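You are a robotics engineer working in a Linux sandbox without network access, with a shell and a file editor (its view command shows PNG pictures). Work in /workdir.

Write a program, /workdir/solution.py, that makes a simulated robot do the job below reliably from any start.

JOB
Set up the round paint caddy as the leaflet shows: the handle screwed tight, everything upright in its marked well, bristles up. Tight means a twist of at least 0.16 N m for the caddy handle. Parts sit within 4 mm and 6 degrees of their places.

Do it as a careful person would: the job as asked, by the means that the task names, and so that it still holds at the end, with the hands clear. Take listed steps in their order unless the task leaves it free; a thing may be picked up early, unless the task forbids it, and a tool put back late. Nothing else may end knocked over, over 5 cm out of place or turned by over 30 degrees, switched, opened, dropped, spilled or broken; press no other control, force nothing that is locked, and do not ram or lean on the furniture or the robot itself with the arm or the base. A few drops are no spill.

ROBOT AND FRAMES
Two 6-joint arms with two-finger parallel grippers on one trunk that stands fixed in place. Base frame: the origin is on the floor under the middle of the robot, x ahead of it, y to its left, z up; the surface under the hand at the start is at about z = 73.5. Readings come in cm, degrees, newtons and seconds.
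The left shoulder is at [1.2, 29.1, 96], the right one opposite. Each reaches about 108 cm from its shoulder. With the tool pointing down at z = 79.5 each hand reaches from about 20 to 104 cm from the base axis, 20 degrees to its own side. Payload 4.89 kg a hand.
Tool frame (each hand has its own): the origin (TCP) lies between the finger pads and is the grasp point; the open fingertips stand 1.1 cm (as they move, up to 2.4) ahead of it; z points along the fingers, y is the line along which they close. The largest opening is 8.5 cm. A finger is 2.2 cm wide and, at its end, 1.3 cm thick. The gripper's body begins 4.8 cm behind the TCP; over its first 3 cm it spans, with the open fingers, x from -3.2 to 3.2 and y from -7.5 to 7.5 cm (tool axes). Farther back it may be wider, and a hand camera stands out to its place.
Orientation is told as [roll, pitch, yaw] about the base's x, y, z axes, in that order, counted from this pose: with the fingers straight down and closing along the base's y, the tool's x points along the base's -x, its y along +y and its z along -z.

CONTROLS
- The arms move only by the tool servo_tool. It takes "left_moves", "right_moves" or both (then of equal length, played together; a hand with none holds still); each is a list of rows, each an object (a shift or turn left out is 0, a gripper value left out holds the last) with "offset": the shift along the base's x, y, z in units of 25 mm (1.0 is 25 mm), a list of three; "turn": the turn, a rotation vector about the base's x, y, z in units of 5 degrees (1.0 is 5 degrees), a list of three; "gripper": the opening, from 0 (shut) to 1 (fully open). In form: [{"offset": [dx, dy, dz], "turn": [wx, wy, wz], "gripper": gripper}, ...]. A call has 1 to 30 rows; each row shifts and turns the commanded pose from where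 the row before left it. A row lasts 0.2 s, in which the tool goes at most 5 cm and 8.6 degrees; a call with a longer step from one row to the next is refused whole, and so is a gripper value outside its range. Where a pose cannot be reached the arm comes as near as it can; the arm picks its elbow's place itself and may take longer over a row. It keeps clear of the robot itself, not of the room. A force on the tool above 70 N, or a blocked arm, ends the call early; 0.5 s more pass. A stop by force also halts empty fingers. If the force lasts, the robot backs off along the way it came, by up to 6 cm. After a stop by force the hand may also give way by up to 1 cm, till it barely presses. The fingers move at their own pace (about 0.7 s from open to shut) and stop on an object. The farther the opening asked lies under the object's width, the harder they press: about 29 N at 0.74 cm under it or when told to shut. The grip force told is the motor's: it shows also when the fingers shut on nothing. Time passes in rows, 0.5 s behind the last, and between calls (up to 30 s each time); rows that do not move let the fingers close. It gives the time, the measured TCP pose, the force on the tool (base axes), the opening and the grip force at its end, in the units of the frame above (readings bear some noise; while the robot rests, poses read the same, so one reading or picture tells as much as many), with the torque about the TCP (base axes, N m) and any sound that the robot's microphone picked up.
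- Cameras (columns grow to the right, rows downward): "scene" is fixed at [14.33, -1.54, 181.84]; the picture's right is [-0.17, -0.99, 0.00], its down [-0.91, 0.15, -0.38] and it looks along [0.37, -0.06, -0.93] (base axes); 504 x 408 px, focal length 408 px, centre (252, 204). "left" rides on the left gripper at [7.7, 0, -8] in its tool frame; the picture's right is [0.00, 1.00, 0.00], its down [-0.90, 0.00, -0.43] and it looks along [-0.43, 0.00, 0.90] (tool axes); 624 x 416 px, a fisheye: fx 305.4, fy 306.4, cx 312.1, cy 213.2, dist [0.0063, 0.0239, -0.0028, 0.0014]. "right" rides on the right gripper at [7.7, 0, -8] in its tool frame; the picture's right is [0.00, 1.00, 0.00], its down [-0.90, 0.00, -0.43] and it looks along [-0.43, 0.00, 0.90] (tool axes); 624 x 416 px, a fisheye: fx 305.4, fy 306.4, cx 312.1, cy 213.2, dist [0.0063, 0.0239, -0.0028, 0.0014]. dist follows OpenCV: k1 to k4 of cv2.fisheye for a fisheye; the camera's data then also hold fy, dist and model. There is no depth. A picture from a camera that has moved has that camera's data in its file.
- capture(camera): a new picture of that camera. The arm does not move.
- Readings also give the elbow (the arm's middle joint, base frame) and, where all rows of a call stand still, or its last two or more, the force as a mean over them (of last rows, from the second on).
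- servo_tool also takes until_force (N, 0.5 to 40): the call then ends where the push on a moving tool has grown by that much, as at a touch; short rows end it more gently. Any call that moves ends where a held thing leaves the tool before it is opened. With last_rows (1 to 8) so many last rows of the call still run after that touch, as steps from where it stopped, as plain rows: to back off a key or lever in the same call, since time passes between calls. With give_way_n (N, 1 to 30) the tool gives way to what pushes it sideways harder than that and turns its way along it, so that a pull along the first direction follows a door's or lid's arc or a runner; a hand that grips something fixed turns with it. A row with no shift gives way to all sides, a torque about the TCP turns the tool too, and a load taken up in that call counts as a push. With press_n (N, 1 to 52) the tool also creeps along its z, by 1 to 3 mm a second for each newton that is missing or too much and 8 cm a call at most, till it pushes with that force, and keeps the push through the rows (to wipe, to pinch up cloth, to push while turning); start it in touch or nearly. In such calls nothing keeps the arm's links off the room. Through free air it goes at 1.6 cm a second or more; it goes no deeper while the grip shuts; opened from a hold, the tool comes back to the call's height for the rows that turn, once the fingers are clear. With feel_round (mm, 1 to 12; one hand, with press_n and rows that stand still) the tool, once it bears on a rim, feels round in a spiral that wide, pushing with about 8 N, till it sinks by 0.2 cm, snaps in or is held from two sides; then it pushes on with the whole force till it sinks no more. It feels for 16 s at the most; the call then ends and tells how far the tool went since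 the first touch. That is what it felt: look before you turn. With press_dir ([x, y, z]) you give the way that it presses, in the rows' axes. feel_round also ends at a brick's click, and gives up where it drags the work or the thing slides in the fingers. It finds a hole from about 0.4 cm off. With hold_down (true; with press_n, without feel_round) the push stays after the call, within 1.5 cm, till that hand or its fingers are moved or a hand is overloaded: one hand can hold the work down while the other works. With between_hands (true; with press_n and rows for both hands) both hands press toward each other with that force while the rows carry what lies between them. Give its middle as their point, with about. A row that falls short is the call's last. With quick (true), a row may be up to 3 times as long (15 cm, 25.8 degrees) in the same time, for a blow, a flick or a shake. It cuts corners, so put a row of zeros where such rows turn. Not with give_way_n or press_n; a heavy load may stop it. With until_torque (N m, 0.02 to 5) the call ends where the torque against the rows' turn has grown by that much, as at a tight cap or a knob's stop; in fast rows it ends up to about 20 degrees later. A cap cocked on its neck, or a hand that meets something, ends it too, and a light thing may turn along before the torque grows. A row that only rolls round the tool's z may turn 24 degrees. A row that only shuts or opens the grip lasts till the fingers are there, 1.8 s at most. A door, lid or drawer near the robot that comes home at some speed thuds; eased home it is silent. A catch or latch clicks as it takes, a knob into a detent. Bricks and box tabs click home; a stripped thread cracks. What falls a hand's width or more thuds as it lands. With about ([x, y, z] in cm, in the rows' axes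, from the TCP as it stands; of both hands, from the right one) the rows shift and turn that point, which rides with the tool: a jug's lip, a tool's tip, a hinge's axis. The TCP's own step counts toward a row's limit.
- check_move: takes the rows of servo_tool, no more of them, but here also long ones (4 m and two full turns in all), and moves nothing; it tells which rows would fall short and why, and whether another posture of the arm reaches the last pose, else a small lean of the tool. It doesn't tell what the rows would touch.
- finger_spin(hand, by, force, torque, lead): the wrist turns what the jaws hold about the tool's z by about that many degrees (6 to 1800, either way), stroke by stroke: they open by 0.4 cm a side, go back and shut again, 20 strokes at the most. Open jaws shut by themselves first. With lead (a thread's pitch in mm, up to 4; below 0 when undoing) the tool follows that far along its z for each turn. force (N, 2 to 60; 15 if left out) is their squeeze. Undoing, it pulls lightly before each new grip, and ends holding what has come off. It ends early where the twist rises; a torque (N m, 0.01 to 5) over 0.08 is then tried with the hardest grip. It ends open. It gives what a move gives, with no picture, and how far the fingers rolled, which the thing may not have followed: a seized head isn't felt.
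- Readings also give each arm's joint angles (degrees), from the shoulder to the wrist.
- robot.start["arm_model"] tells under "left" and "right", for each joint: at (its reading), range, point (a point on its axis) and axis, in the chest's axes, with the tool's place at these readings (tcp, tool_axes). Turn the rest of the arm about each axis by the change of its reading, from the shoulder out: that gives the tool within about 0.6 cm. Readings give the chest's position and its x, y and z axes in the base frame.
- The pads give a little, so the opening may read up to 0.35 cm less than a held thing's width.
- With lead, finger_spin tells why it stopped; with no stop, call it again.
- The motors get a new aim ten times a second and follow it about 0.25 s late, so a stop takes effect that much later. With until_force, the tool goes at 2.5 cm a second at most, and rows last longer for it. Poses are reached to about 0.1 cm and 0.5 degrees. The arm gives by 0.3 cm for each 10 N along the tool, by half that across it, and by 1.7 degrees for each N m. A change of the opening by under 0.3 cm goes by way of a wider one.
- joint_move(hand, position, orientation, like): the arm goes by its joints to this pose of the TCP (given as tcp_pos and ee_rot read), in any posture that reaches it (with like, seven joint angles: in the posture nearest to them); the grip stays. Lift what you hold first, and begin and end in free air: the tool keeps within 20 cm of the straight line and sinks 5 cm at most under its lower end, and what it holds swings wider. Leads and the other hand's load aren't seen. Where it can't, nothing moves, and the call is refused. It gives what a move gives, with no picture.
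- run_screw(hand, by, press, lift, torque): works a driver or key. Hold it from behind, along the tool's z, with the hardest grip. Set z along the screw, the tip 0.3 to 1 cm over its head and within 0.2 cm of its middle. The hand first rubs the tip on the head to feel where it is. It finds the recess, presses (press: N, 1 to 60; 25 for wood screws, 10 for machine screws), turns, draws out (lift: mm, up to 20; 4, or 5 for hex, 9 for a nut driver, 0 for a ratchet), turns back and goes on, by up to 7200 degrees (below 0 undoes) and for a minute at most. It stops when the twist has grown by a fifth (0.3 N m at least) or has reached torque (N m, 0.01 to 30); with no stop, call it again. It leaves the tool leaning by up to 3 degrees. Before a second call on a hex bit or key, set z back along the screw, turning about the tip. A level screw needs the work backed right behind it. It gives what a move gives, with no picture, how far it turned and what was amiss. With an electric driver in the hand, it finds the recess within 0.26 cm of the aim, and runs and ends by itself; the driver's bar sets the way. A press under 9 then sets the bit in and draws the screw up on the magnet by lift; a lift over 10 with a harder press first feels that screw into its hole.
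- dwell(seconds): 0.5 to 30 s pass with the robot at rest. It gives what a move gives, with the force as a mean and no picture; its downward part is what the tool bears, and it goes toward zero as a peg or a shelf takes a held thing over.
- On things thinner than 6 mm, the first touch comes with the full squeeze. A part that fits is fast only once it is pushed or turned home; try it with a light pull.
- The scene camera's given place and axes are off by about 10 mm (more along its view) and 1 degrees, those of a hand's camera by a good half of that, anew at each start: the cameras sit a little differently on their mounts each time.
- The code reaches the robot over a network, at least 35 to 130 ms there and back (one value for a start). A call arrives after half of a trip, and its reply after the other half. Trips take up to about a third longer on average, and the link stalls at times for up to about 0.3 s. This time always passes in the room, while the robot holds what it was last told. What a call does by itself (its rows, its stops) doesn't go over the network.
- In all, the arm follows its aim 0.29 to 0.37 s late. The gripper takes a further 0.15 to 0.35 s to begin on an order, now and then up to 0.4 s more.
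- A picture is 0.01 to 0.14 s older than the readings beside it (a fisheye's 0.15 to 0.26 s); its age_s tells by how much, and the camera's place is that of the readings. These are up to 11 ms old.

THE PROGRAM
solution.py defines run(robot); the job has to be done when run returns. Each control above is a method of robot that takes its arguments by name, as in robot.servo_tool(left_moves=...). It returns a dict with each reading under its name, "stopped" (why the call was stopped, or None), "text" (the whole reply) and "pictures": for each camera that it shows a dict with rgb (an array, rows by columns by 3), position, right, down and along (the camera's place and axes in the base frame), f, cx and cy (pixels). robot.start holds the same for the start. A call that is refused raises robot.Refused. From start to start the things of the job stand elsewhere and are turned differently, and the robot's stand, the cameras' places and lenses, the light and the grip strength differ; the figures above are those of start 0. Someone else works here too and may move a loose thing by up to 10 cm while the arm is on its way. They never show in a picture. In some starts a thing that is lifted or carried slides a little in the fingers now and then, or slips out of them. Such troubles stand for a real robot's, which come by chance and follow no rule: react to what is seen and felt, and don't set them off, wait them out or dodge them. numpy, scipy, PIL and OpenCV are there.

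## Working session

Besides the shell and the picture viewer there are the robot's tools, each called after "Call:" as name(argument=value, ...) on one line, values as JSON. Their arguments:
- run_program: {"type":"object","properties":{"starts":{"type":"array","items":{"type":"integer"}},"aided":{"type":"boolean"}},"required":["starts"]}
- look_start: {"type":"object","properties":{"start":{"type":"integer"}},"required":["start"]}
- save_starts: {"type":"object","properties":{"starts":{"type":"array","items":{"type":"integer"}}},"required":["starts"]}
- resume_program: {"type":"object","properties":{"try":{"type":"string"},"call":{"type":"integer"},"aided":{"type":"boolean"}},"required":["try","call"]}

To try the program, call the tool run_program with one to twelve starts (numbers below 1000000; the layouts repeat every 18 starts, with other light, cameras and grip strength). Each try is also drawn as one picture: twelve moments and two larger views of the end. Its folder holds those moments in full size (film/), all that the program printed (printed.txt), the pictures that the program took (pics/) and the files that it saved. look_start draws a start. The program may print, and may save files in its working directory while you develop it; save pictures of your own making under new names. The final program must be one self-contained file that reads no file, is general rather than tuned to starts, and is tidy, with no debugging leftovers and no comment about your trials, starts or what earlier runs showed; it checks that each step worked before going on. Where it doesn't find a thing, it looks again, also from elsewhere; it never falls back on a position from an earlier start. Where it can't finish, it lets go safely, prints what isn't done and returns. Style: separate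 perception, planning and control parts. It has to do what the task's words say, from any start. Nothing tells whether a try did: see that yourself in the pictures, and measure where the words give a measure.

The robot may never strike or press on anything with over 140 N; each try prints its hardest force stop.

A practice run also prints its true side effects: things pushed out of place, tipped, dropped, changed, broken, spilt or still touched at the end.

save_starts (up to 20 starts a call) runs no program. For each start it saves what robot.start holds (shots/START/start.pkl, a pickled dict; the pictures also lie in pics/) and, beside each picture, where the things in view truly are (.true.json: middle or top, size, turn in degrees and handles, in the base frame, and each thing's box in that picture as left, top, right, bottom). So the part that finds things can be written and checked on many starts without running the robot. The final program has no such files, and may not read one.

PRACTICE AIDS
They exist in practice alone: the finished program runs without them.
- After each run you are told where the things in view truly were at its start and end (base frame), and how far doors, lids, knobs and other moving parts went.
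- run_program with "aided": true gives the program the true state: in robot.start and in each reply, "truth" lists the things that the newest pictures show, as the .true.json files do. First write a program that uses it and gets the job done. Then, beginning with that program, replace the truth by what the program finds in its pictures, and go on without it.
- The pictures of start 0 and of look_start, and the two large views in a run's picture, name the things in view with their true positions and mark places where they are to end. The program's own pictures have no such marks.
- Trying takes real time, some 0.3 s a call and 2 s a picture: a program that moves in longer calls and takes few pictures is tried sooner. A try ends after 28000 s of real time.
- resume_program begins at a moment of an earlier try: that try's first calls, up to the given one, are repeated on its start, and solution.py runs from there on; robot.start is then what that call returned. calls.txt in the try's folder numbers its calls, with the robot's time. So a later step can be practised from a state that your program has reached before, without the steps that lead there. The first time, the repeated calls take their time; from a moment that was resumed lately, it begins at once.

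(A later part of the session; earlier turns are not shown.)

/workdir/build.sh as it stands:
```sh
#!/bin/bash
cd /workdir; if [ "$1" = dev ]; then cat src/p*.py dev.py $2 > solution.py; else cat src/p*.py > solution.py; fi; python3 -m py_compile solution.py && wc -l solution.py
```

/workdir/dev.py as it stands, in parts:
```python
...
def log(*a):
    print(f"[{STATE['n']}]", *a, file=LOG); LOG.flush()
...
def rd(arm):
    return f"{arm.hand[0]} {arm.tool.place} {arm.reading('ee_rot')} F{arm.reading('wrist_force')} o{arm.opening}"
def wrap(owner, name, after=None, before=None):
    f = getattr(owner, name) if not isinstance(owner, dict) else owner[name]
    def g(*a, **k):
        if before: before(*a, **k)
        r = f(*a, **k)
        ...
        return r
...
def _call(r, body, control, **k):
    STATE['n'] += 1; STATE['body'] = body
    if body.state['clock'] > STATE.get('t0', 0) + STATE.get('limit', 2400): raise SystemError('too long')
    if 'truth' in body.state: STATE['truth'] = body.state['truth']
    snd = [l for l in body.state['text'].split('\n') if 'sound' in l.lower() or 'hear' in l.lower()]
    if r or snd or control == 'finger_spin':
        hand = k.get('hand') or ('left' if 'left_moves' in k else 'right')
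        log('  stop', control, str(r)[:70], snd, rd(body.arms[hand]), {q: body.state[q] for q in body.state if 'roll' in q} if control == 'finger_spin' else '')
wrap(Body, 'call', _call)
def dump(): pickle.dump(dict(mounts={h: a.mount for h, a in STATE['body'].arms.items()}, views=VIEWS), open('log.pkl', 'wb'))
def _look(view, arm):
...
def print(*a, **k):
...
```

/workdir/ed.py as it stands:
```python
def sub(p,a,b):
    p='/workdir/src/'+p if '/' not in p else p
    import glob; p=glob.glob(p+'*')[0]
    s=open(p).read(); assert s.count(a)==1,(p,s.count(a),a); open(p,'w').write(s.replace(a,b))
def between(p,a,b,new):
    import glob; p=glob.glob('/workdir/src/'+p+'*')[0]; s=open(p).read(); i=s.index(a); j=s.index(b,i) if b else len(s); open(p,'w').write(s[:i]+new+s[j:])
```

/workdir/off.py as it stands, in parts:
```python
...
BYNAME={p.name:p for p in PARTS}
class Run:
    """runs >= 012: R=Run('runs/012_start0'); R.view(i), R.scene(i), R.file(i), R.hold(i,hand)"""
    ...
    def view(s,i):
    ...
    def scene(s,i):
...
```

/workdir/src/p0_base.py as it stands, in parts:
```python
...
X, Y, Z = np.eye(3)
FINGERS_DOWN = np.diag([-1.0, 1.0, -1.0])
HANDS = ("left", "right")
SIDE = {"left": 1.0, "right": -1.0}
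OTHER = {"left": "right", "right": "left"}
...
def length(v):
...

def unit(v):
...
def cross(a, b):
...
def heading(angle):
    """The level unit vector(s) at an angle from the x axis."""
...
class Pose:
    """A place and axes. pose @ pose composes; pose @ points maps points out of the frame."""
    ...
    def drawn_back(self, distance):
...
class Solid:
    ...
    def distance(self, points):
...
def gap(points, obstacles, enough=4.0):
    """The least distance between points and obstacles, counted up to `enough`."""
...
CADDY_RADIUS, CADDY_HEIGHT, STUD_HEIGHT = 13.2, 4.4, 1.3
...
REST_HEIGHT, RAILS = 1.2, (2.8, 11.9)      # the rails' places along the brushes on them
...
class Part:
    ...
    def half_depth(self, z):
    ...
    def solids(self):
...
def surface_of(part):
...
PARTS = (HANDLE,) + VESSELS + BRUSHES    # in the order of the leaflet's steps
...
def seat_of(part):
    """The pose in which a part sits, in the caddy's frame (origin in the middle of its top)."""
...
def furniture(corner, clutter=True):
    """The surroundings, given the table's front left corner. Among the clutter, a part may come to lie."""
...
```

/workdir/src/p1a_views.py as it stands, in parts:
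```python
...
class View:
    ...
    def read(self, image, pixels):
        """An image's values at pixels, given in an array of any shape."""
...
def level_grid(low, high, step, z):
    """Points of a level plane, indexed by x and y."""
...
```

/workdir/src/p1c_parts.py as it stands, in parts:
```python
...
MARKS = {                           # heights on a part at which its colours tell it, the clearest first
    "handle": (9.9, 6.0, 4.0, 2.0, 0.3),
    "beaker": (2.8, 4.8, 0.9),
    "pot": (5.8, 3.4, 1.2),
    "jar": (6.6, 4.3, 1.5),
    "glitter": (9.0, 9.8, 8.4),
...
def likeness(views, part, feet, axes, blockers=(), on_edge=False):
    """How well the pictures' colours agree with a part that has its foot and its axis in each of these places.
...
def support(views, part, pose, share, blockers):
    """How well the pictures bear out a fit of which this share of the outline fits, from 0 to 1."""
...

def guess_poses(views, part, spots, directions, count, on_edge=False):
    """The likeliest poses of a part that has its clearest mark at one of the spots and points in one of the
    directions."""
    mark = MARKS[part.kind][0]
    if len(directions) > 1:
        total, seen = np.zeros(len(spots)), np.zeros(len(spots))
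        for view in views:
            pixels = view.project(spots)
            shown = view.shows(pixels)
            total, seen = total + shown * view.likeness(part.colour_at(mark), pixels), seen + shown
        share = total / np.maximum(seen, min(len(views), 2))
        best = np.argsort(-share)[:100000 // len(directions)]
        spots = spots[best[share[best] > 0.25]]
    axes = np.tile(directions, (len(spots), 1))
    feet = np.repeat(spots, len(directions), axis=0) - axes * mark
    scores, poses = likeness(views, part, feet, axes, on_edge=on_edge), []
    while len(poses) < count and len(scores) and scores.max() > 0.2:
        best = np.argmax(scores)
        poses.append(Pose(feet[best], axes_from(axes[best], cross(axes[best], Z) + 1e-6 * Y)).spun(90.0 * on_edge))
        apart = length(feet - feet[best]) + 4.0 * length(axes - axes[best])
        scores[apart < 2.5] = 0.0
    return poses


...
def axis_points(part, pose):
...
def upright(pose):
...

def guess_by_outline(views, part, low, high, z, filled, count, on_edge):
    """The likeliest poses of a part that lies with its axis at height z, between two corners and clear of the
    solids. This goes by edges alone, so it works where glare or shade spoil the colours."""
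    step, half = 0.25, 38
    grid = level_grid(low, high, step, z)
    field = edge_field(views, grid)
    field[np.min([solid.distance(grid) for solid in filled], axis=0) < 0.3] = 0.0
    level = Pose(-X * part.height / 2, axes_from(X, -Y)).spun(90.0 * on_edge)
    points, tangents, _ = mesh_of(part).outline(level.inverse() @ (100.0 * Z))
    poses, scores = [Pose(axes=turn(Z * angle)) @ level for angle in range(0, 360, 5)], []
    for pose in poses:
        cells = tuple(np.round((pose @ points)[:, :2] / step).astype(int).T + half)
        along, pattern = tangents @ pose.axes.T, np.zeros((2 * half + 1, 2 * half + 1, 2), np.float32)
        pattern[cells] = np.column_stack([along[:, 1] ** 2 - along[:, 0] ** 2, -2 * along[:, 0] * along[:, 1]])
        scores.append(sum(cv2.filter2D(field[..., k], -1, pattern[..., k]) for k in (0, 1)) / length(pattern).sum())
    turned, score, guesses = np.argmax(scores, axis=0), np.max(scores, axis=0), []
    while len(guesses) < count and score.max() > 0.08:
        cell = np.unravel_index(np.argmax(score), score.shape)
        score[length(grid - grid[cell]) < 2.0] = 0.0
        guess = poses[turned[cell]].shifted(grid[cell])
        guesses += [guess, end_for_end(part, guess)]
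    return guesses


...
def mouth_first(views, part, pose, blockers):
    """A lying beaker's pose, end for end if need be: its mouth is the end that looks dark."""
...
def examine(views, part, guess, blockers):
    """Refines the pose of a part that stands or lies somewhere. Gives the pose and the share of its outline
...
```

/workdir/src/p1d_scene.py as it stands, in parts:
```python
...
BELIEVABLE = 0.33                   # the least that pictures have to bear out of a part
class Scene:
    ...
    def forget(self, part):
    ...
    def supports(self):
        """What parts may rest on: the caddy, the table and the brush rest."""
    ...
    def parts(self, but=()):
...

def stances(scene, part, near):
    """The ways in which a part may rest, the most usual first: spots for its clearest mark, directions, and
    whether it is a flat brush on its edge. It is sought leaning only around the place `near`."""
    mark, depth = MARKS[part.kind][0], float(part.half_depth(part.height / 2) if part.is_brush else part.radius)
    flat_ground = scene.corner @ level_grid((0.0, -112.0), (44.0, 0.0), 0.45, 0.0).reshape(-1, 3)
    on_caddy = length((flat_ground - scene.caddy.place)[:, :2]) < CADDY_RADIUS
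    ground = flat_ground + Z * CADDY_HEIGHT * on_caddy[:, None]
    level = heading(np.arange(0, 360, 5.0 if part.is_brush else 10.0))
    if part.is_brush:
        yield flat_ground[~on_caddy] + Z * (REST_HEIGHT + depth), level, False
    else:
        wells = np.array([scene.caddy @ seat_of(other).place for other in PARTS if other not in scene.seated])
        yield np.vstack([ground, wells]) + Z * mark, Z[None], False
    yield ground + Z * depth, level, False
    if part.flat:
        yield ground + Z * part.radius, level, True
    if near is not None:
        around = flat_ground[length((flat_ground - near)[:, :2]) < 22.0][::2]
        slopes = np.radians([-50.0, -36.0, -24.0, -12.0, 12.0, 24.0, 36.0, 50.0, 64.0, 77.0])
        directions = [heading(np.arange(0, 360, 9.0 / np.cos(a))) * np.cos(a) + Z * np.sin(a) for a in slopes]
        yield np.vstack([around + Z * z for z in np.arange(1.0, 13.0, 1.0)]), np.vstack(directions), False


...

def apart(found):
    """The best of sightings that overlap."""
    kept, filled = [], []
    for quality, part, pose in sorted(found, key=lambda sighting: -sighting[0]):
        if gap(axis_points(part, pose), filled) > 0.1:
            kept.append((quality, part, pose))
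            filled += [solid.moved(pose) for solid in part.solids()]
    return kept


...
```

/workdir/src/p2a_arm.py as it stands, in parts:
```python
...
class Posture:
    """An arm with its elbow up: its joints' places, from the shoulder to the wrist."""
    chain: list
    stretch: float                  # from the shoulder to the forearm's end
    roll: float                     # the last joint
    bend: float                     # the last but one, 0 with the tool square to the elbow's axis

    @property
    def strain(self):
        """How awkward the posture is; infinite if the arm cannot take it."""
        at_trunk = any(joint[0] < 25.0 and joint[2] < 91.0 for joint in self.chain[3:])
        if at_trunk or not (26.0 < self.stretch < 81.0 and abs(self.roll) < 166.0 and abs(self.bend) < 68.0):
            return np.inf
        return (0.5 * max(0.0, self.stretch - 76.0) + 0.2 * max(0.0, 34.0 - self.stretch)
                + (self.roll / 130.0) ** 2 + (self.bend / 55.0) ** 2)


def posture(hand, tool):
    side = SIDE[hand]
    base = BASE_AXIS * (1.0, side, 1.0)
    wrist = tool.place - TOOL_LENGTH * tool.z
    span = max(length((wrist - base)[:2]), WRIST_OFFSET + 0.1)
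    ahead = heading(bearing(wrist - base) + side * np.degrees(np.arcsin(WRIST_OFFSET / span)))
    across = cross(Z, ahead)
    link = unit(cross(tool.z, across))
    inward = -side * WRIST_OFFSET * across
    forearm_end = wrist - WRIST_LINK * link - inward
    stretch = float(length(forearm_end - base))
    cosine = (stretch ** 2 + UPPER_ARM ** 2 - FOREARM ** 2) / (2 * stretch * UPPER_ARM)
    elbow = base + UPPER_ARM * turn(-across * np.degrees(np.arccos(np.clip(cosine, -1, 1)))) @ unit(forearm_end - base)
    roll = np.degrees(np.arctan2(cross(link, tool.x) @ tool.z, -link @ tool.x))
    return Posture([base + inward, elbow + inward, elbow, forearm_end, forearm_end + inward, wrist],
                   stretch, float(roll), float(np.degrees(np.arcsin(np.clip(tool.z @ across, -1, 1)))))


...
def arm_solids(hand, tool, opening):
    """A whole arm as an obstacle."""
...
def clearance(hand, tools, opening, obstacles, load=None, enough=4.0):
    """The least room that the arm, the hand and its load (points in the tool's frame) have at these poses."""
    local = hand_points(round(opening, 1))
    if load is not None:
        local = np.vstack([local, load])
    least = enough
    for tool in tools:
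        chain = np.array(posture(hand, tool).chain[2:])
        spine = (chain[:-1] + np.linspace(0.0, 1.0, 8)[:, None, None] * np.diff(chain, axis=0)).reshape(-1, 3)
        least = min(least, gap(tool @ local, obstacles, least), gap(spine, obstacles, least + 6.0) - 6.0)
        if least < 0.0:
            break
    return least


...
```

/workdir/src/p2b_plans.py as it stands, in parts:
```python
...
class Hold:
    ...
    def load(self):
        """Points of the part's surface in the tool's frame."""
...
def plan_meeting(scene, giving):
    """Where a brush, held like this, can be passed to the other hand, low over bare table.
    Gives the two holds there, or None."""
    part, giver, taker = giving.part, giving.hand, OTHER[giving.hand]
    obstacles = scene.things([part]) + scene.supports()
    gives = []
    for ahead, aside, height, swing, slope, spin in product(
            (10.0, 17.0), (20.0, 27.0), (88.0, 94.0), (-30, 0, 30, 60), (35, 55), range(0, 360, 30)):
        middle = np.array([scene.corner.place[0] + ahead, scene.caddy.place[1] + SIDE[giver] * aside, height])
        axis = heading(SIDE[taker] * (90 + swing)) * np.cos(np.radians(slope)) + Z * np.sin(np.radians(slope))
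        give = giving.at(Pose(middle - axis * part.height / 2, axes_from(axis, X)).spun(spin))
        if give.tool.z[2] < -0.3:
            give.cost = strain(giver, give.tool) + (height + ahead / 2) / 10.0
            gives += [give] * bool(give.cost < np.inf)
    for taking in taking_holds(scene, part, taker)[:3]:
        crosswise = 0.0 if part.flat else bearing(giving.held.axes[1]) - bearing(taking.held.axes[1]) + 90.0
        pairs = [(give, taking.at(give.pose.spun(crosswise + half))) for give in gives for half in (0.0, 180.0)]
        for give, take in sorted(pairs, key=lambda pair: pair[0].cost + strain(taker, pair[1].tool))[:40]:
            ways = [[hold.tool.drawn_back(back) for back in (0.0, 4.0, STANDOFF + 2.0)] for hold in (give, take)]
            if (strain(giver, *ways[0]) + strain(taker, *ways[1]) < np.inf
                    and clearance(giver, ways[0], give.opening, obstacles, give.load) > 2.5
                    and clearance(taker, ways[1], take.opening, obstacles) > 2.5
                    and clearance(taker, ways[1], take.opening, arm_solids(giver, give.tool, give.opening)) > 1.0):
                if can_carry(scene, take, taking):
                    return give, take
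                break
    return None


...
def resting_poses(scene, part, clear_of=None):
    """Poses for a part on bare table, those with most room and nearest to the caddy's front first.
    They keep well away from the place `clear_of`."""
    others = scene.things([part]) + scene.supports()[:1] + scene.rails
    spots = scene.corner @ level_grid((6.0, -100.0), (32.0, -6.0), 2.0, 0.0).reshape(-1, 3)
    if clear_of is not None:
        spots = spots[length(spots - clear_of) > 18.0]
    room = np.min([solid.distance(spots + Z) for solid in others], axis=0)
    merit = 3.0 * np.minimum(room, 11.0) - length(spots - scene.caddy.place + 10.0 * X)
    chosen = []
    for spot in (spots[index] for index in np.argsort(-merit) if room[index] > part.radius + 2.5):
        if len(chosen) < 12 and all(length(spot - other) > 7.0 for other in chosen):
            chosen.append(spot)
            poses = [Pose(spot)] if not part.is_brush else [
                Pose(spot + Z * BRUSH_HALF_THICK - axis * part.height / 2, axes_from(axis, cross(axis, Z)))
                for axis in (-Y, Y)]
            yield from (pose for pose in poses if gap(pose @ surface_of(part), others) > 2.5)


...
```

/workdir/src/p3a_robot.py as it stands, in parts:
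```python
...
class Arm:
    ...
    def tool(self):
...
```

```bash
cd /workdir && cat > /tmp/e.py <<'EOF'
from ed import *
between('p1d','def stances(','def apart(','''def rough_poses(scene, views, part, count, filled, near):
    """Guesses at parts of one kind: a list for each way in which they may rest, the most usual first.
    They are sought leaning only around the place `near`."""
    def by_colour(spots, directions, on_edge=False):
        for solid in filled:
            spots = spots[solid.distance(spots) > 0.2]
        return guess_by_colour(views, part, spots, directions, count, on_edge)

    def by_outline(height, on_edge=False):
        corners = scene.corner @ np.array([(-3.0, -115.0, height), (44.0, 3.0, height)])
        return guess_by_outline(views, part, *corners, filled[1:] + scene.supports()[:1] + scene.rails, count, on_edge)

    mark, depth = MARKS[part.kind][0], float(part.half_depth(part.height / 2) if part.is_brush else part.radius)
    flat_ground = scene.corner @ level_grid((0.0, -112.0), (44.0, 0.0), 0.45, 0.0).reshape(-1, 3)
    on_caddy = length((flat_ground - scene.caddy.place)[:, :2]) < CADDY_RADIUS
    ground = flat_ground + Z * CADDY_HEIGHT * on_caddy[:, None]
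    level = heading(np.arange(0, 360, 5.0 if part.is_brush else 10.0))
    if part.is_brush:
        yield by_colour(flat_ground[~on_caddy] + Z * (REST_HEIGHT + depth), level)
    else:
        wells = np.array([scene.caddy @ seat_of(other).place for other in PARTS if other not in scene.seated])
        yield by_colour(np.vstack([ground, wells]) + Z * mark, Z[None])
    yield by_colour(ground + Z * depth, level) + by_outline(depth)
    if part.flat:
        yield by_colour(ground + Z * part.radius, level, True) + by_outline(part.radius, True)
    if near is not None:
        around = flat_ground[length((flat_ground - near)[:, :2]) < 22.0][::2]
        slopes = np.radians([-50.0, -36.0, -24.0, -12.0, 12.0, 24.0, 36.0, 50.0, 64.0, 77.0])
        directions = [heading(np.arange(0, 360, 9.0 / np.cos(a))) * np.cos(a) + Z * np.sin(a) for a in slopes]
        yield by_colour(np.vstack([around + Z * z for z in np.arange(1.0, 13.0, 1.0)]), np.vstack(directions))


def credibility(views, part, pose, share, blockers):
    """How surely a fit is this part and no other thing, from 0 to 1. An outline that fits well makes up for glare."""
    on_edge = part.flat and abs(pose.y[2]) > 0.7
    colours = likeness(views, part, pose.place[None], pose.z[None], blockers, on_edge)[0]
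    borne_out = support(views, part, pose, share, blockers)
    return max(share * colours, 0.7 * borne_out * (share > 0.62 and colours > 0.15)) * (borne_out > 0.25)


def sightings(scene, views, kin, near):
    """Poses at which the views show parts of one kind in places that nothing else fills, with their qualities."""
    part, found, blockers = kin[0], [], scene.blockers()
    standing = scene.parts(scene.missing)
    filled = furniture(scene.corner, clutter=part.is_brush) + standing
    for rank, guesses in enumerate(rough_poses(scene, views, part, len(kin) + 3, filled, near)):
        for guess in guesses:
            pose, share = examine(views, part, guess, blockers)
            if rank and part.kind == "beaker":
                pose = mouth_first(views, part, pose, blockers)
            quality, surface = credibility(views, part, pose, share, blockers), pose @ surface_of(part)
            if (quality > BELIEVABLE and gap(axis_points(part, pose), filled) > 0.1 and gap(surface, filled[:1]) > -0.7
                    and gap(surface, scene.supports() + standing * part.is_brush) < 1.4):
                found.append((quality * (0.85 if rank else 1.0), part, pose))
        if sum(quality > BELIEVABLE + 0.1 for quality, _, _ in apart(found)) >= len(kin):
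            break
    return found


''')
sub('p1c','def guess_poses(','def guess_by_colour(')
sub('p1c','''def guess_by_outline(views, part, low, high, z, filled, count, on_edge):
    """The likeliest poses of a part that lies with its axis at height z, between two corners and clear of the
    solids. This goes by edges alone, so it works where glare or shade spoil the colours."""
    step, half = 0.25, 38
    grid = level_grid(low, high, step, z)''','''def guess_by_outline(views, part, low, high, filled, count, on_edge):
    """The likeliest poses of a part that lies with its axis in the level plane between two corners, clear of the
    solids. This goes by edges alone, so it works where glare or shade spoil the colours."""
    step, half = 0.25, 38
    grid = level_grid(low, high, step, low[2])''')
sub('p1c','axis=0) < 0.3] = 0.0','axis=0) < 0.8] = 0.0')
EOF
python3 /tmp/e.py; cat > /tmp/a.py <<'EOF'
exec(open('/workdir/off.py').read())
import time
CASES=[('021_start6','flake pot',(23,27)),('021_start5','narrow brush',(63,77,91,105,114,129)),('021_start6','silver glitter',(57,)),('021_start5','base coat jar',(33,)),('021_start5','silver metallic',(52,)),('021_start8','caddy handle',(20,)),('021_start8','mixing beaker',(34,)),('021_start14','fine brush',(67,)),('018_start12','gold glitter',(91,95)),('018_start11','mixing beaker',(35,))]
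for run,name,starts in CASES:
  R=Run('runs/'+run); part=BYNAME[name]
  for s in starts:
    V=[R.view(i) for i in range(s,s+4)]; sc=R.scene(s); sc.forget(part); sc.missing={part}; t=time.time()
    T=[q for v in R.V[s:s+5] for q in (v['truth'] or []) if all(w in q['name'] for w in part.name.split())][-1]
    F=apart(sightings(sc,V,[part],np.array(T['centre']))); print(run,name,s,T['centre'],T['yaw'],'%.1fs'%(time.time()-t))
    for q,p,pose in F: print('    %.2f'%q,pose@(Z*part.height/2),pose.z,pose.y)
EOF
export OMP_NUM_THREADS=1 OPENBLAS_NUM_THREADS=1; time python3 /tmp/a.py
```

```text
021_start6 flake pot 23 [59.9, -12.2, 75.7] -47.0 4.3s
    0.42 [66.58 -3.56 76.02] [0.5  0.83 0.25] [ 0.86 -0.51  0.  ]
021_start6 flake pot 27 [59.9, -12.2, 75.7] -47.0 4.7s
    0.42 [ 59.84 -12.26  75.7 ] [0.73 0.68 0.  ] [ 0.68 -0.73  0.  ]
021_start5 narrow brush 63 [60.4, -29.2, 73.9] 18.0 10.8s
    0.41 [ 60.38 -29.18  73.92] [ 0.32 -0.95  0.  ] [-0.95 -0.32  0.  ]
021_start5 narrow brush 77 [53.5, -23.7, 73.9] -175.0 10.5s
    0.41 [ 53.51 -23.8   73.92] [-0.08  1.    0.  ] [1.   0.08 0.  ]
021_start5 narrow brush 91 [54.7, -23.7, 73.9] 3.0 12.2s
021_start5 narrow brush 105 [51.9, -23.2, 73.9] -12.0 5.1s
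    0.44 [ 51.88 -23.31  73.92] [0.22 0.98 0.  ] [ 0.98 -0.22  0.  ]
021_start5 narrow brush 114 [51.9, -23.2, 73.9] -12.0 10.0s
    0.42 [ 51.86 -23.29  73.92] [0.21 0.98 0.  ] [ 0.98 -0.21  0.  ]
021_start5 narrow brush 129 [57.1, -23.9, 74.7] -94.0 9.0s
021_start6 silver glitter 57 [61.5, -16.3, 77.3] 39.0 4.2s
021_start5 base coat jar 33 [63.7, -17.7, 76.3] 62.0 3.2s
    0.70 [ 63.72 -17.8   76.32] [-0.89  0.46  0.  ] [0.46 0.89 0.  ]
021_start5 silver metallic 52 [61.7, -29.1, 75.2] -81.0 3.1s
    0.49 [ 61.63 -29.13  75.18] [0.99 0.17 0.  ] [ 0.17 -0.99  0.  ]
021_start8 caddy handle 20 [87.0, -8.4, 75.2] -50.0 4.4s
    0.46 [87.03 -8.34 75.26] [-0.76 -0.65  0.  ] [-0.65  0.76  0.  ]
021_start8 mixing beaker 34 [82.5, -10.0, 75.9] 116.0 3.7s
    0.53 [82.48 -9.99 75.97] [-0.86 -0.51  0.  ] [-0.51  0.86  0.  ]
021_start14 fine brush 67 [69.9, 38.1, 73.9] -114.0 1.2s
    0.73 [69.93 37.98 73.98] [ 0.92 -0.4   0.  ] [-0.4  -0.92  0.  ]
018_start12 gold glitter 91 [64.2, -34.8, 75.2] 179.0 3.4s
    0.56 [ 64.16 -34.8   75.18] [-0. -1.  0.] [-1.  0.  0.]
018_start12 gold glitter 95 [64.2, -34.8, 75.2] 179.0 3.6s
    0.53 [ 64.17 -34.83  75.18] [-0. -1.  0.] [-1.  0.  0.]
018_start11 mixing beaker 35 [45.7, 33.3, 76.0] -147.0 2.6s
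    0.53 [45.66 33.43 76.1 ] [-0.54  0.84 -0.  ] [0.84 0.54 0.  ]
real	1m38.191s
user	1m37.725s
sys	0m2.255s
```

```bash
cd /workdir && export OMP_NUM_THREADS=1 OPENBLAS_NUM_THREADS=1; cat > /tmp/e.py <<'EOF'
from ed import *
sub('p1d','''            if (quality > BELIEVABLE and gap(axis_points(part, pose), filled) > 0.1 and gap(surface, filled[:1]) > -0.7
                    and gap(surface, scene.supports() + standing * part.is_brush) < 1.4):''','''            if (quality > BELIEVABLE and gap(axis_points(part, pose), filled) > 0.1
                    and (upright(pose) or gap(surface, scene.supports()[:2]) > -0.7)
                    and gap(surface, scene.supports() + standing * part.is_brush) < 1.4):''')
EOF
python3 /tmp/e.py; python3 - <<'EOF'
import pickle,glob
f=glob.glob('/workdir/shots/*/start.pkl')[0]
s=pickle.load(open(f,'rb'))
for j in s['arm_model']['left']['joints'] if 'joints' in s['arm_model']['left'] else s['arm_model']['left']: print(j)
print(pickle.load(open('/tmp/poses.pkl','rb')))
EOF
grep -n -B6 -A2 "fell short" runs/021_start5/log.txt runs/021_start8/log.txt | cut -c1-260 | head -70; cat exp5.py | head -40
```

```text
at
range
point
axis
slides
tcp
tool_axes
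[(array([ 63.6 , -28.28,  87.65]), array([[ 0.71055838, -0.0065544 , -0.70360773],
       [-0.41355485, -0.81290647, -0.41006763],
       [-0.56927952,  0.58235738, -0.58032811]])), (array([ 57.35, -26.25,  90.44]), array([[ 0.00426268,  0.71292843,  0.70122385],
       [ 0.81410436,  0.40473606, -0.41644065],
       [-0.58070296,  0.57264454, -0.57867288]])), (array([60.73180747, 34.75435581, 79.86170265]), array([[ 0.        , -0.25881905,  0.96592583],
       [ 0.        ,  0.96592583,  0.25881905],
       [-1.        ,  0.        ,  0.        ]]))]
runs/021_start5/log.txt-77-[318] PLAN narrow brush  right lean 90 cost 3.4  t 709.9 cpu 65 mem 313 17:53
runs/021_start5/log.txt-78-[321]  recheck v71 missing [] [ 60.33 -29.24  73.92] moved [-0.07  0.01  0.  ] q 0.83 TRUE [60.4, -29.2, 73.9] tilt 90 yaw 18.0
runs/021_start5/log.txt-79-[326]  grip r [ 59.6  -26.92  75.95] [ -0.2  -0.3 -72.1] F[-0.1  0.5  0.1] o1.6 width 1.60 err [ 0.02  0.03 -0.01]
runs/021_start5/log.txt-80-[329] PASS_OVER
runs/021_start5/log.txt-81-[336]   held v74,73 LOCATE foot [6.02 0.   2.24] d [0.04 0.   0.2 ] swing -1.0 share 0.52 mid [ 60.45 -28.12  87.84] [ 60.43 -28.16  87.79] TRUE [60.5, -28.1, 87.8] tilt 55 yaw -90.0
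runs/021_start5/log.txt-82-[342]  grip l [ 57.35 -26.25  90.44] [ 44.7 -35.5 -90.3] F[-0.4  1.6 -0.3] o0.86 width 0.84 err [-0.02  0.08  0.01]
runs/021_start5/log.txt:83:[344] >>> Trying again: the right hand was stopped: the arm fell short.
runs/021_start5/log.txt-84-[344] PUT_AWAY
runs/021_start5/log.txt-85-[345] SET_DOWN
--
runs/021_start5/log.txt-93-[378] PLAN narrow brush  right lean 90 cost 3.4  t 844.1 cpu 79 mem 313 17:54
runs/021_start5/log.txt-94-[381]  recheck v85 missing [] [ 53.46 -23.71  73.94] moved [-0.07  0.06  0.  ] q 0.82 TRUE [53.5, -23.7, 73.9] tilt 90 yaw -175.0
runs/021_start5/log.txt-95-[387]  grip r [ 53.62 -26.09  75.95] [-0.1  0.  94.4] F[ 0.9  0.4 -0.5] o1.59 width 1.60 err [-0.02  0.02 -0.01]
runs/021_start5/log.txt-96-[390] PASS_OVER
runs/021_start5/log.txt-97-[396]   held v88,87 LOCATE foot [5.96 0.   2.36] d [-0.05  0.    0.33] swing -1.6 share 0.55 mid [ 60.36 -28.03  88.04] [ 60.26 -28.05  88.02] TRUE [60.4, -28.0, 88.0] tilt 55 yaw -90.0
runs/021_start5/log.txt-98-[402]  grip l [ 57.17 -26.11  90.69] [ 44.2 -35.8 -90.3] F[-0.7  0.7 -0.2] o0.88 width 0.84 err [ 0.03  0.04 -0.02]
runs/021_start5/log.txt:99:[404] >>> Trying again: the right hand was stopped: the arm fell short.
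runs/021_start5/log.txt-100-[404] PUT_AWAY
runs/021_start5/log.txt-101-[405] SET_DOWN
--
runs/021_start5/log.txt-109-[438] PLAN narrow brush  right lean 90 cost 3.8  t 967.2 cpu 90 mem 313 17:56
runs/021_start5/log.txt-110-[441]  recheck v99 missing [] [ 54.69 -23.62  73.91] moved [-0.01  0.05  0.  ] q 0.88 TRUE [54.7, -23.7, 73.9] tilt 90 yaw 3.0
runs/021_start5/log.txt-111-[449]  grip r [ 54.81 -26.01  75.95] [ 0.5  0.1 92.8] F[-0.6 -0.8 -0.1] o1.61 width 1.60 err [-0.    0.03  0.01]
runs/021_start5/log.txt-112-[452] PASS_OVER
runs/021_start5/log.txt-113-[458]   held v102,101 LOCATE foot [6.02 0.   2.03] d [ 0.02  0.   -0.  ] swing 0.2 share 0.49 mid [ 60.3  -28.09  87.87] [ 60.31 -28.1   87.85] TRUE [60.4, -28.1, 87.9] tilt 55 yaw 89.0
runs/021_start5/log.txt-114-[466]  grip l [ 57.09 -26.25  90.41] [ 45.8 -36.  -90.5] F[0.9 0.8 0.2] o0.88 width 0.84 err [-0.01 -0.   -0.01]
runs/021_start5/log.txt:115:[468] >>> Trying again: the right hand was stopped: the arm fell short.
runs/021_start5/log.txt-116-[468] PUT_AWAY
runs/021_start5/log.txt-117-[469] SET_DOWN
--
runs/021_start5/log.txt-137-[532] PLAN narrow brush  right lean 90 cost 3.3  t 1142.2 cpu 104 mem 313 17:57
runs/021_start5/log.txt-138-[535]  recheck v123 missing [] [ 51.87 -23.25  73.97] moved [0.04 0.07 0.  ] q 0.77 TRUE [51.9, -23.2, 73.9] tilt 90 yaw -12.0
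runs/021_start5/log.txt-139-[539]  grip r [ 51.37 -25.64  75.99] [ 0.3 -0.6 77.2] F[ 0.7 -0.2  0.1] o1.61 width 1.60 err [ 0.03 -0.02 -0.04]
runs/021_start5/log.txt-140-[542] PASS_OVER
runs/021_start5/log.txt-141-[548]   held v126,125 LOCATE foot [5.88 0.   2.28] d [-0.1   0.    0.24] swing -1.0 share 0.58 mid [ 60.34 -28.11  88.09] [ 60.2  -28.11  88.09] TRUE [60.3, -28.1, 88.1] tilt 55 yaw 90.0
runs/021_start5/log.txt-142-[555]  grip l [ 57.08 -26.22  90.67] [ 44.5 -36.  -89.9] F[-0.1 -0.8 -0.3] o0.88 width 0.84 err [ 0.03 -0.03  0.03]
runs/021_start5/log.txt:143:[557] >>> Trying again: the right hand was stopped: the arm fell short.
runs/021_start5/log.txt-144-[557] PUT_AWAY
runs/021_start5/log.txt-145-[558] SET_DOWN
--
runs/021_start8/log.txt-68-[302]  recheck v60,61,62,63 missing ['gold metallic']
runs/021_start8/log.txt-69-[302]  find_missing v60,61,62,63 missing [] {'gold metallic': ([71.5, 34.5, 75.2], np.float64(0.0))}
runs/021_start8/log.txt-70-[302] PLAN gold metallic  left lean 90 cost 4.9 relay [61.35 34.92 73.5 ] t 699.5 cpu 65 mem 314 17:53
runs/021_start8/log.txt-71-[306]  recheck v64 missing [] [71.39 34.49 75.18] moved [-0.11  0.05  0.  ] q 0.62 TRUE [71.5, 34.4, 75.2] tilt 90 yaw -41.0
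runs/021_start8/log.txt-72-[311]  grip l [70.58 33.52 75.82] [   0.     0.  -130.6] F[0.1 0.2 2.4] o3.44 width 3.36 err [-0.06  0.02  0.  ]
runs/021_start8/log.txt-73-[314] SET_DOWN
runs/021_start8/log.txt:74:[316] >>> Trying again: the left hand was stopped: the arm fell short.
runs/021_start8/log.txt-75-[316] PUT_AWAY
runs/021_start8/log.txt-76-[316] SET_DOWN
runs/021_start8/log.txt:77:[317] >>> Setting down: the left hand was stopped: the arm fell short.
runs/021_start8/log.txt-78-[317] SET_DOWN
runs/021_start8/log.txt:79:[318] >>> Setting down: the left hand was stopped: the arm fell short.
runs/021_start8/log.txt-80-[318] SET_DOWN
runs/021_start8/log.txt:81:[319] >>> Setting down: the left hand was stopped: the arm fell short.
runs/021_start8/log.txt-82-[319] LET_DOWN
runs/021_start8/log.txt:83:[323] >>> Trying again: the left hand was stopped: the arm fell short.
runs/021_start8/log.txt-84-[335]  seat gold metallic v66,67,68,69 None sh 0.25 pr 0.14 [65.34  4.41 79.8 ] TRUE [60.9, 35.1, 78.6] tilt 0 yaw 107.0
runs/021_start8/log.txt-85-[335]  recheck v66,67,68,69 missing ['gold metallic']

def _run(robot):
    body = Body(robot); rng = np.random.default_rng(1); out = []
    for arm in body.arms.values():
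        arm.move(arm.aim.at_height(max(arm.aim.place[2], 107.0)), parked(arm.hand), opening=FULL_OPENING)
    while len(out) < 700:
        hand = HANDS[len(out) % 2]; arm = body.arms[hand]
        place = np.array([rng.uniform(38, 60), rng.uniform(-30, 50) * SIDE[hand], rng.uniform(76, 100)])
        axes = turn(Z * rng.uniform(-180, 180)) @ turn(Y * rng.choice([rng.uniform(0, 95), rng.uniform(60, 95)])) @ FINGERS_DOWN @ turn(Z * rng.uniform(-180, 180))
        goal = Pose(place, axes)
        if np.array(posture(hand, goal).chain[3:])[:, 0].min() > 29 or strain(hand, goal) == np.inf: continue
        way = sweep(hand, arm.aim, goal, np.linspace(0, 1, 13)[1:])
        if strain(hand, *way) == np.inf: continue
        rows = [{"offset": ((b.place - a.place) / ROW_SHIFT).tolist(), "turn": (turn_vector(b.axes @ a.axes.T) / ROW_TURN).tolist()} for a, b in zip([arm.aim] + way, way)]
        try: r = robot.check_move(**{hand + '_moves': rows}); text = r['text']
        except robot.Refused as e: text = 'REFUSED ' + str(e)
        out.append((hand, [pk(w) for w in way], text))
    pickle.dump(out, open('probe.pkl', 'wb'))
```

```bash
cd /workdir && export OMP_NUM_THREADS=1 OPENBLAS_NUM_THREADS=1; cat > /tmp/b.py <<'EOF'
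exec(open('/workdir/off.py').read())
f=glob.glob('/workdir/shots/*/start.pkl')[0]
s=pickle.load(open(f,'rb'))
for h in HANDS:
  m=s['arm_model'][h]
  for k in range(len(m['at'])): print(m['at'][k],m['range'][k],m['point'][k],m['axis'][k])
  print(m['tcp'],m['slides'])
P=[Pose(*p) for p in pickle.load(open('/tmp/poses.pkl','rb'))]
def w1(hand,t):
    c=posture(hand,t).chain; fore=unit(c[3]-c[2]); link=unit(c[5]-c[4]); across=unit(c[2]-c[1])*SIDE[hand]
    return np.degrees(np.arctan2(cross(fore,link)@across,fore@link))
for b in (0,4,7,8.5): 
    t=P[0].drawn_back(b); p=posture('right',t); print(b,p.stretch,p.roll,p.bend,w1('right',t),np.array(p.chain))
t=P[2]; p=posture('left',t); print(p.stretch,p.roll,p.bend,w1('left',t),np.array(p.chain))
t=Pose((64.38, 6.09, 101.5),FINGERS_DOWN); print(w1('left',t))
EOF
python3 /tmp/b.py; grep -n "34[34]" runs/021_start5/calls.txt | cut -c1-300 | head
```

```text
11.71 [-170.0, 170.0] [6.0, 42.0, 0.0] [0.0, 0.0, -1.0]
16.99 [-95.0, 112.0] [3.2, 28.49, 0.0] [0.203, 0.9792, 0.0]
0.0 [0.0, 0.0] [3.2, 28.49, 0.0] [0.0, 0.0, 0.0]
83.36 [2.0, 164.0] [18.02, 38.79, 40.65] [0.203, 0.9792, 0.0]
100.35 [-66.0, 273.0] [55.78, 30.96, 33.61] [-0.203, -0.9792, 0.0]
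89.98 [-170.0, 170.0] [53.2, 18.53, 33.61] [0.9792, -0.203, 0.0001]
11.72 [-175.0, 175.0] [62.99, 16.5, 23.61] [0.0, 0.0003, 1.0]
[62.99, 16.49, 9.4] [False, False, False, False, False, False, False]
7.39 [-170.0, 170.0] [6.0, -42.0, 0.0] [0.0, 0.0, 1.0]
-1.43 [-95.0, 112.0] [4.23, -28.31, 0.0] [-0.1286, 0.9917, 0.0]
0.0 [0.0, 0.0] [4.23, -28.31, 0.0] [0.0, 0.0, 0.0]
102.54 [2.0, 164.0] [4.86, -41.44, 42.49] [-0.1286, 0.9917, 0.0]
101.11 [-66.0, 273.0] [43.0, -36.5, 34.93] [0.1286, -0.9917, 0.0]
90.0 [-170.0, 170.0] [41.37, -23.9, 34.93] [-0.9917, -0.1286, 0.0]
7.39 [-175.0, 175.0] [51.29, -22.62, 24.93] [0.0, 0.0, -1.0]
[51.29, -22.61, 10.73] [False, False, False, False, False, False, False]
0 72.31274642295965 147.8725021007051 -18.16713505567609 34.22579756599724 [[  4.2  -28.72  96.  ]
 [ 37.66 -24.18 121.81]
 [ 39.46 -37.46 121.81]
 [ 76.38 -32.46 109.61]
 [ 74.57 -19.18 109.61]
 [ 80.63 -18.36 101.69]]
4 75.96520489993388 147.30237635475527 -17.461235504974155 42.11991901827673 [[  3.99 -28.75  96.  ]
 [ 39.31 -23.4  119.03]
 [ 41.31 -36.65 119.03]
 [ 79.43 -30.88 111.95]
 [ 77.43 -17.63 111.95]
 [ 83.44 -16.72 104.02]]
7 78.72651525240094 146.90571944798413 -16.965886923658907 49.48199210711581 [[  3.85 -28.77  96.  ]
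 [ 40.93 -22.74 115.87]
 [ 43.08 -35.97 115.87]
 [ 81.71 -29.69 113.71]
 [ 79.56 -16.46 113.71]
 [ 85.55 -15.49 105.76]]
8.5 80.11353971221448 146.7164669307694 -16.728345564412116 54.33031616828413 [[  3.78 -28.79  96.  ]
 [ 41.99 -22.37 113.47]
 [ 44.21 -35.58 113.47]
 [ 82.85 -29.09 114.58]
 [ 80.63 -15.87 114.58]
 [ 86.61 -14.87 106.63]]
40.85791727023053 0.0 15.199139754686751 166.1391552106817 [[  5.95  28.6   96.  ]
 [ 46.75  28.46 107.92]
 [ 46.79  41.86 107.92]
 [ 37.4   41.89  69.86]
 [ 37.36  28.49  69.86]
 [ 37.36  28.49  79.86]]
-12.309265472519431
125:125 344.1 s servo_tool
343:343 771.2 s servo_tool
344:344 772.8 s servo_tool
628:628 1343.7 s servo_tool
629:629 1344.8 s dwell
```

```bash
cd /workdir && export OMP_NUM_THREADS=1 OPENBLAS_NUM_THREADS=1; cat > /tmp/e.py <<'EOF'
from ed import *
sub('p2a','''    bend: float                     # the last but one, 0 with the tool square to the elbow's axis
''','''    bend: float                     # the last but one, 0 with the tool square to the elbow's axis
    fold: float                     # the one before, 0 with the wrist's link in line with the forearm
''')
sub('p2a','''        if at_trunk or not (26.0 < self.stretch < 81.0 and abs(self.roll) < 166.0 and abs(self.bend) < 68.0):
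''','''        in_range = abs(self.roll) < 166.0 and abs(self.bend) < 68.0 and -174.0 < self.fold < 148.0
        if at_trunk or not in_range or not 26.0 < self.stretch < 81.0:
''')
sub('p2a','''    return Posture([base + inward, elbow + inward, elbow, forearm_end, forearm_end + inward, wrist],
                   stretch, float(roll), float(np.degrees(np.arcsin(np.clip(tool.z @ across, -1, 1)))))''','''    bend = np.degrees(np.arcsin(np.clip(tool.z @ across, -1, 1)))
    fold = np.degrees(np.arctan2(cross(forearm_end - elbow, link) @ across, (forearm_end - elbow) @ link))
    return Posture([base + inward, elbow + inward, elbow, forearm_end, forearm_end + inward, wrist],
                   stretch, float(roll), float(bend), float(fold))''')
sub('p2a','chain = np.array(posture(hand, tool).chain[2:])','chain = np.array(posture(hand, tool).chain)')
sub('p2b','''                    and clearance(taker, ways[1], take.opening, arm_solids(giver, give.tool, give.opening)) > 1.0):''','''                    and clearance(taker, ways[1], take.opening, arm_solids(giver, give.tool, give.opening)) > 1.0
                    and clearance(giver, ways[0], give.opening, arm_solids(taker, take.tool, take.opening)) > 1.0):''')
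sub('p2b','level_grid((6.0, -100.0), (32.0, -6.0), 2.0, 0.0)','level_grid((10.0 if part.is_brush else 8.0, -100.0), (32.0, -6.0), 2.0, 0.0)')
sub('./dev.py',"log('  stop', control, str(r)[:70]","log('  stop', control, str(r)[:70]")
sub('./dev.py',"wrap(Body, 'call', _call)","wrap(Body, 'call', _call)\nwrap(Arm, 'play', lambda r, arm, *a, **k: r == 'the arm fell short' and log('  SHORT', rd(arm), rd(arm.body.arms[OTHER[arm.hand]]), arm.body.state['text'][:400]))")
EOF
python3 /tmp/e.py; cat >> /tmp/b.py <<'EOF'
for b in (0,4,7,9): print(b,clearance('right',[P[0].drawn_back(b)],2.5,arm_solids('left',P[1],1.7)))
EOF
python3 /tmp/b.py | tail -4; cat tp.py; time python3 tp.py
```

```text
0 3.0637510360862175
4 2.077997508231647
7 -0.7445927941296073
9 -3.365808142029082
exec(open('off.py').read())
import time
from multiprocessing import Pool
def lean(h): return angle_between(h.held.z,-Z)
def f(L):
    cv2.setNumThreads(1); sc=true_scene(L); out=f'{L}:'; t=time.time()
    for p in PARTS:
        if 'B' in sys.argv and not p.is_brush or 'V' in sys.argv and p.is_brush: sc.note_seated(p); continue
        h=plan_pick(sc,p); out+=' |'+p.name[:3]
        if not h:
            r=plan_relay(sc,p)
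            if not r: out+=' NONE'; sc.note_seated(p); continue
            out+=f" RELAY {r[0].hand[0]}{lean(r[0]):.0f} r{angle_between(r[0].tool.z,-Z):.0f} {r[0].cost:.1f} at {r[1].place[:2]}"; sc.note(p,r[1]); h=plan_pick(sc,p)
        if p.is_brush:
            g,k=plan_meeting(sc,h); s=seating(sc,k)
            out+=f" {h.hand[0]} r{angle_between(h.tool.z,-Z):.0f} d{(h.held@(Z*6))[2]:.2f}/{h.cost:.1f} take {lean(k):.0f}/{s.cost:.1f}"
        else:
            s=seating(sc,h); out+=f" {h.hand[0]}{lean(h):.0f}/{h.cost:.1f}/{s.cost:.1f}"
        sc.note_seated(p)
    return out+f' {time.time()-t:.0f}s'
Ls=[int(a) for a in sys.argv[1:] if a.isdigit()] or range(18)
for o in Pool(2).imap(f,Ls): print(o,flush=True)
0: |cad r0/0.5/0.0 |mix r0/0.6/0.8 |fla l0/1.0/0.9 |bas l0/0.6/0.5 |gol r0/0.5/0.0 |sil r0/0.5/0.1 |pea r0/0.5/0.0 |gol l0/0.5/0.0 |sil l0/0.5/0.3 |wid r r0 d1.66/2.0 take 0/0.0 |nar r r0 d1.66/2.0 take 0/0.7 |fin r r4 d1.67/2.3 take 0/0.7 15s
1: |cad r0/0.5/0.0 |mix l0/0.6/0.8 |fla l0/0.6/0.9 |bas l0/0.6/0.5 |gol l0/0.5/0.0 |sil l0/0.6/0.2 |pea l0/0.5/0.0 |gol l0/0.5/0.0 |sil r0/0.5/0.3 |wid r r0 d1.66/2.3 take 0/0.1 |nar r r0 d1.66/2.2 take 0/0.8 |fin r r26 d1.71/4.6 take 0/0.9 14s
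2: |cad r0/0.5/0.0 |mix l0/0.6/1.9 |fla l0/0.6/0.9 |bas r0/0.6/0.5 |gol r0/0.5/0.0 |sil l0/0.5/0.2 |pea l0/0.5/0.1 |gol l0/0.5/0.0 |sil r0/0.5/0.4 |wid r r0 d1.66/2.1 take 0/0.0 |nar r r4 d1.66/2.3 take 0/1.6 |fin r r30 d1.84/5.0 take 0/2.6 10s
3: |cad r0/0.5/0.0 |mix l15/1.0/1.6 |fla r0/0.6/0.9 |bas r0/0.6/1.2 |gol r0/0.5/0.0 |sil l0/0.5/0.2 |pea l0/0.5/0.0 |gol l0/0.5/0.0 |sil r0/0.5/0.3 |wid r r0 d1.66/2.0 take 0/0.1 |nar r r6 d1.66/2.5 take 0/2.6 |fin r r32 d1.90/5.9 take 10/3.5 9s
4: |cad r0/0.5/0.0 |mix r0/0.6/1.3 |fla r30/1.5/2.2 |bas r15/1.1/0.9 |gol r0/0.6/0.0 |sil l0/0.5/0.2 |pea l30/1.5/0.1 |gol l15/0.9/0.0 |sil r0/0.5/0.4 |wid r r0 d1.66/2.2 take 30/0.1 |nar RELAY r75 r15 2.3 at [70.43 21.37] l r0 d2.01/3.4 take 40/5.0 |fin RELAY r90 r30 5.0 at [70.43 21.37] l r0 d2.02/3.4 take 20/1.8 11s
5: |cad r0/0.6/0.0 |mix l0/0.6/0.9 |fla r0/0.6/0.9 |bas r0/0.6/0.5 |gol r0/0.6/0.0 |sil l0/0.5/0.2 |pea r0/0.5/0.0 |gol l0/0.5/0.0 |sil r0/0.5/0.3 |wid r r0 d1.66/2.1 take 0/0.0 |nar r r0 d1.66/2.1 take 0/0.7 |fin r r14 d1.67/3.2 take 0/1.4 10s
6: |cad r0/0.5/0.0 |mix l0/0.6/0.8 |fla l0/0.6/0.9 |bas r0/0.6/0.5 |gol r0/0.5/0.0 |sil l0/0.5/0.2 |pea l0/0.5/0.1 |gol l0/0.5/0.0 |sil RELAY r30 r30 1.6 at [ 53.26 -18.28] r0/0.5/0.3 |wid r r0 d1.66/2.2 take 0/0.1 |nar r r6 d1.66/2.6 take 0/0.8 |fin r r32 d1.90/5.7 take 0/0.8 17s
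7: |cad r0/0.5/0.0 |mix l15/1.0/1.6 |fla r0/0.6/0.9 |bas r0/0.6/0.5 |gol r0/0.5/0.0 |sil r0/0.5/0.1 |pea l0/0.5/0.1 |gol l0/0.5/0.0 |sil r0/0.5/0.4 |wid r r0 d1.66/2.0 take 0/0.0 |nar r r8 d1.66/2.6 take 0/3.0 |fin RELAY r90 r34 6.0 at [60.41 21.38] l r0 d2.02/3.3 take 10/0.5 20s
8: |cad l0/0.5/0.0 |mix l0/0.6/0.8 |fla l0/0.7/0.9 |bas l0/0.6/0.5 |gol r0/0.5/0.0 |sil l0/0.6/0.2 |pea l0/0.5/0.0 |gol l0/0.5/0.0 |sil r0/0.5/0.3 |wid r r0 d1.66/2.2 take 0/0.1 |nar r r0 d1.66/2.2 take 0/0.8 |fin r r22 d1.67/3.8 take 0/1.2 10s
9: |cad r0/0.5/1.7 |mix l15/1.1/1.6 |fla l15/1.0/3.7 |bas r0/0.6/0.5 |gol r0/0.5/0.0 |sil l0/0.5/0.2 |pea RELAY l0 r0 0.5 at [ 68.32 -19.1 ] r30/1.5/0.5 |gol r15/0.9/0.1 |sil r0/0.5/0.1 |wid r r0 d1.66/2.2 take 0/0.2 |nar r r12 d1.66/3.1 take 0/0.6 |fin r r36 d2.03/7.4 take 0/2.0 15s
10: |cad r0/0.5/0.0 |mix l0/0.6/0.8 |fla l0/1.0/0.9 |bas l0/0.6/0.5 |gol r0/0.5/0.0 |sil l0/0.5/0.1 |pea l0/0.5/0.1 |gol r0/0.5/0.1 |sil r0/0.5/0.1 |wid l r6 d1.66/2.3 take 0/0.0 |nar r r6 d1.66/2.6 take 0/0.6 |fin r r32 d1.90/5.9 take 0/0.5 12s
11: |cad r0/0.5/0.0 |mix r0/0.6/0.8 |fla l0/0.6/0.9 |bas r0/0.8/0.5 |gol l0/0.5/0.0 |sil r0/0.5/0.5 |pea r0/0.5/0.1 |gol r15/0.9/0.5 |sil l0/0.5/0.1 |wid l r0 d1.66/1.7 take 0/0.0 |nar l r4 d1.66/2.1 take 10/0.0 |fin r r22 d1.67/4.0 take 10/0.2 17s
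12: |cad r0/0.5/0.0 |mix l0/0.6/0.8 |fla l0/0.6/0.9 |bas r0/0.6/0.5 |gol r0/0.5/0.0 |sil l0/0.5/0.2 |pea l0/0.5/0.0 |gol l0/0.5/0.0 |sil l0/0.5/0.4 |wid l r0 d1.66/1.8 take 0/0.3 |nar r r6 d1.66/2.8 take 10/0.3 |fin r r32 d1.90/6.1 take 10/0.5 13s
13: |cad r0/0.5/0.0 |mix r0/1.4/0.8 |fla r0/0.6/0.9 |bas r0/0.6/0.5 |gol r0/0.5/0.0 |sil r0/0.5/0.1 |pea r0/0.5/0.0 |gol l0/0.5/0.0 |sil r0/0.5/0.3 |wid r r0 d1.66/2.0 take 10/0.1 |nar RELAY r90 r0 2.0 at [65.53 26.21] l r0 d2.01/3.4 take 20/1.3 |fin RELAY r90 r12 3.0 at [65.53 26.21] l r0 d2.02/3.4 take 10/0.5 14s
14: |cad r0/0.5/0.0 |mix l15/1.1/1.6 |fla l0/0.6/0.9 |bas r0/0.6/0.5 |gol r0/0.5/0.0 |sil l0/0.5/0.2 |pea r0/0.5/0.0 |gol l0/0.5/0.0 |sil r0/0.5/0.3 |wid r r0 d1.66/2.1 take 0/0.1 |nar r r6 d1.66/2.6 take 0/2.4 |fin r r32 d1.90/5.5 take 0/3.3 10s
15: |cad r0/0.6/0.0 |mix r30/1.6/2.2 |fla l15/1.0/2.6 |bas r0/0.6/1.0 |gol r0/0.5/0.0 |sil r0/0.5/0.1 |pea r15/0.9/0.0 |gol l0/0.7/0.0 |sil r0/0.5/0.4 |wid r r0 d1.66/2.2 take 20/0.1 |nar RELAY r75 r17 3.0 at [ 70.36 -20.03] l r4 d2.19/10.5 take 10/2.9 |fin RELAY r90 r36 7.2 at [ 70.36 -20.03] l r4 d2.17/9.9 take 10/1.1 17s
16: |cad r0/0.5/0.0 |mix l0/0.6/0.8 |fla l0/0.6/0.9 |bas r15/1.1/0.9 |gol l0/0.5/0.0 |sil r0/0.5/0.1 |pea l0/0.5/0.1 |gol l0/0.5/0.0 |sil r0/0.5/0.3 |wid l r0 d1.66/1.8 take 0/0.4 |nar r r0 d1.66/2.2 take 0/0.8 |fin r r0 d1.67/2.2 take 0/0.8 12s
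17: |cad r0/0.5/0.0 |mix r0/0.6/0.8 |fla r15/1.3/1.7 |bas r0/0.6/0.5 |gol r0/0.5/0.0 |sil l0/0.5/0.2 |pea r15/1.0/0.0 |gol l0/0.5/0.0 |sil r0/0.5/0.4 |wid r r0 d1.66/2.2 take 10/0.0 |nar RELAY r75 r16 2.6 at [65.4 21.2] l r0 d2.01/3.4 take 10/0.5 |fin RELAY r90 r34 6.2 at [65.4 21.2] l r0 d2.02/3.4 take 10/0.5 20s
real	2m12.244s
user	4m3.838s
sys	0m0.154s
```

```bash
cd /workdir && cp -r src src_v022 && ./build.sh dev && df -h . | tail -1 && du -sh runs
```

```text
2400 solution.py
/dev/vda        252G  2.2G   80G   3% /
701M	runs
```

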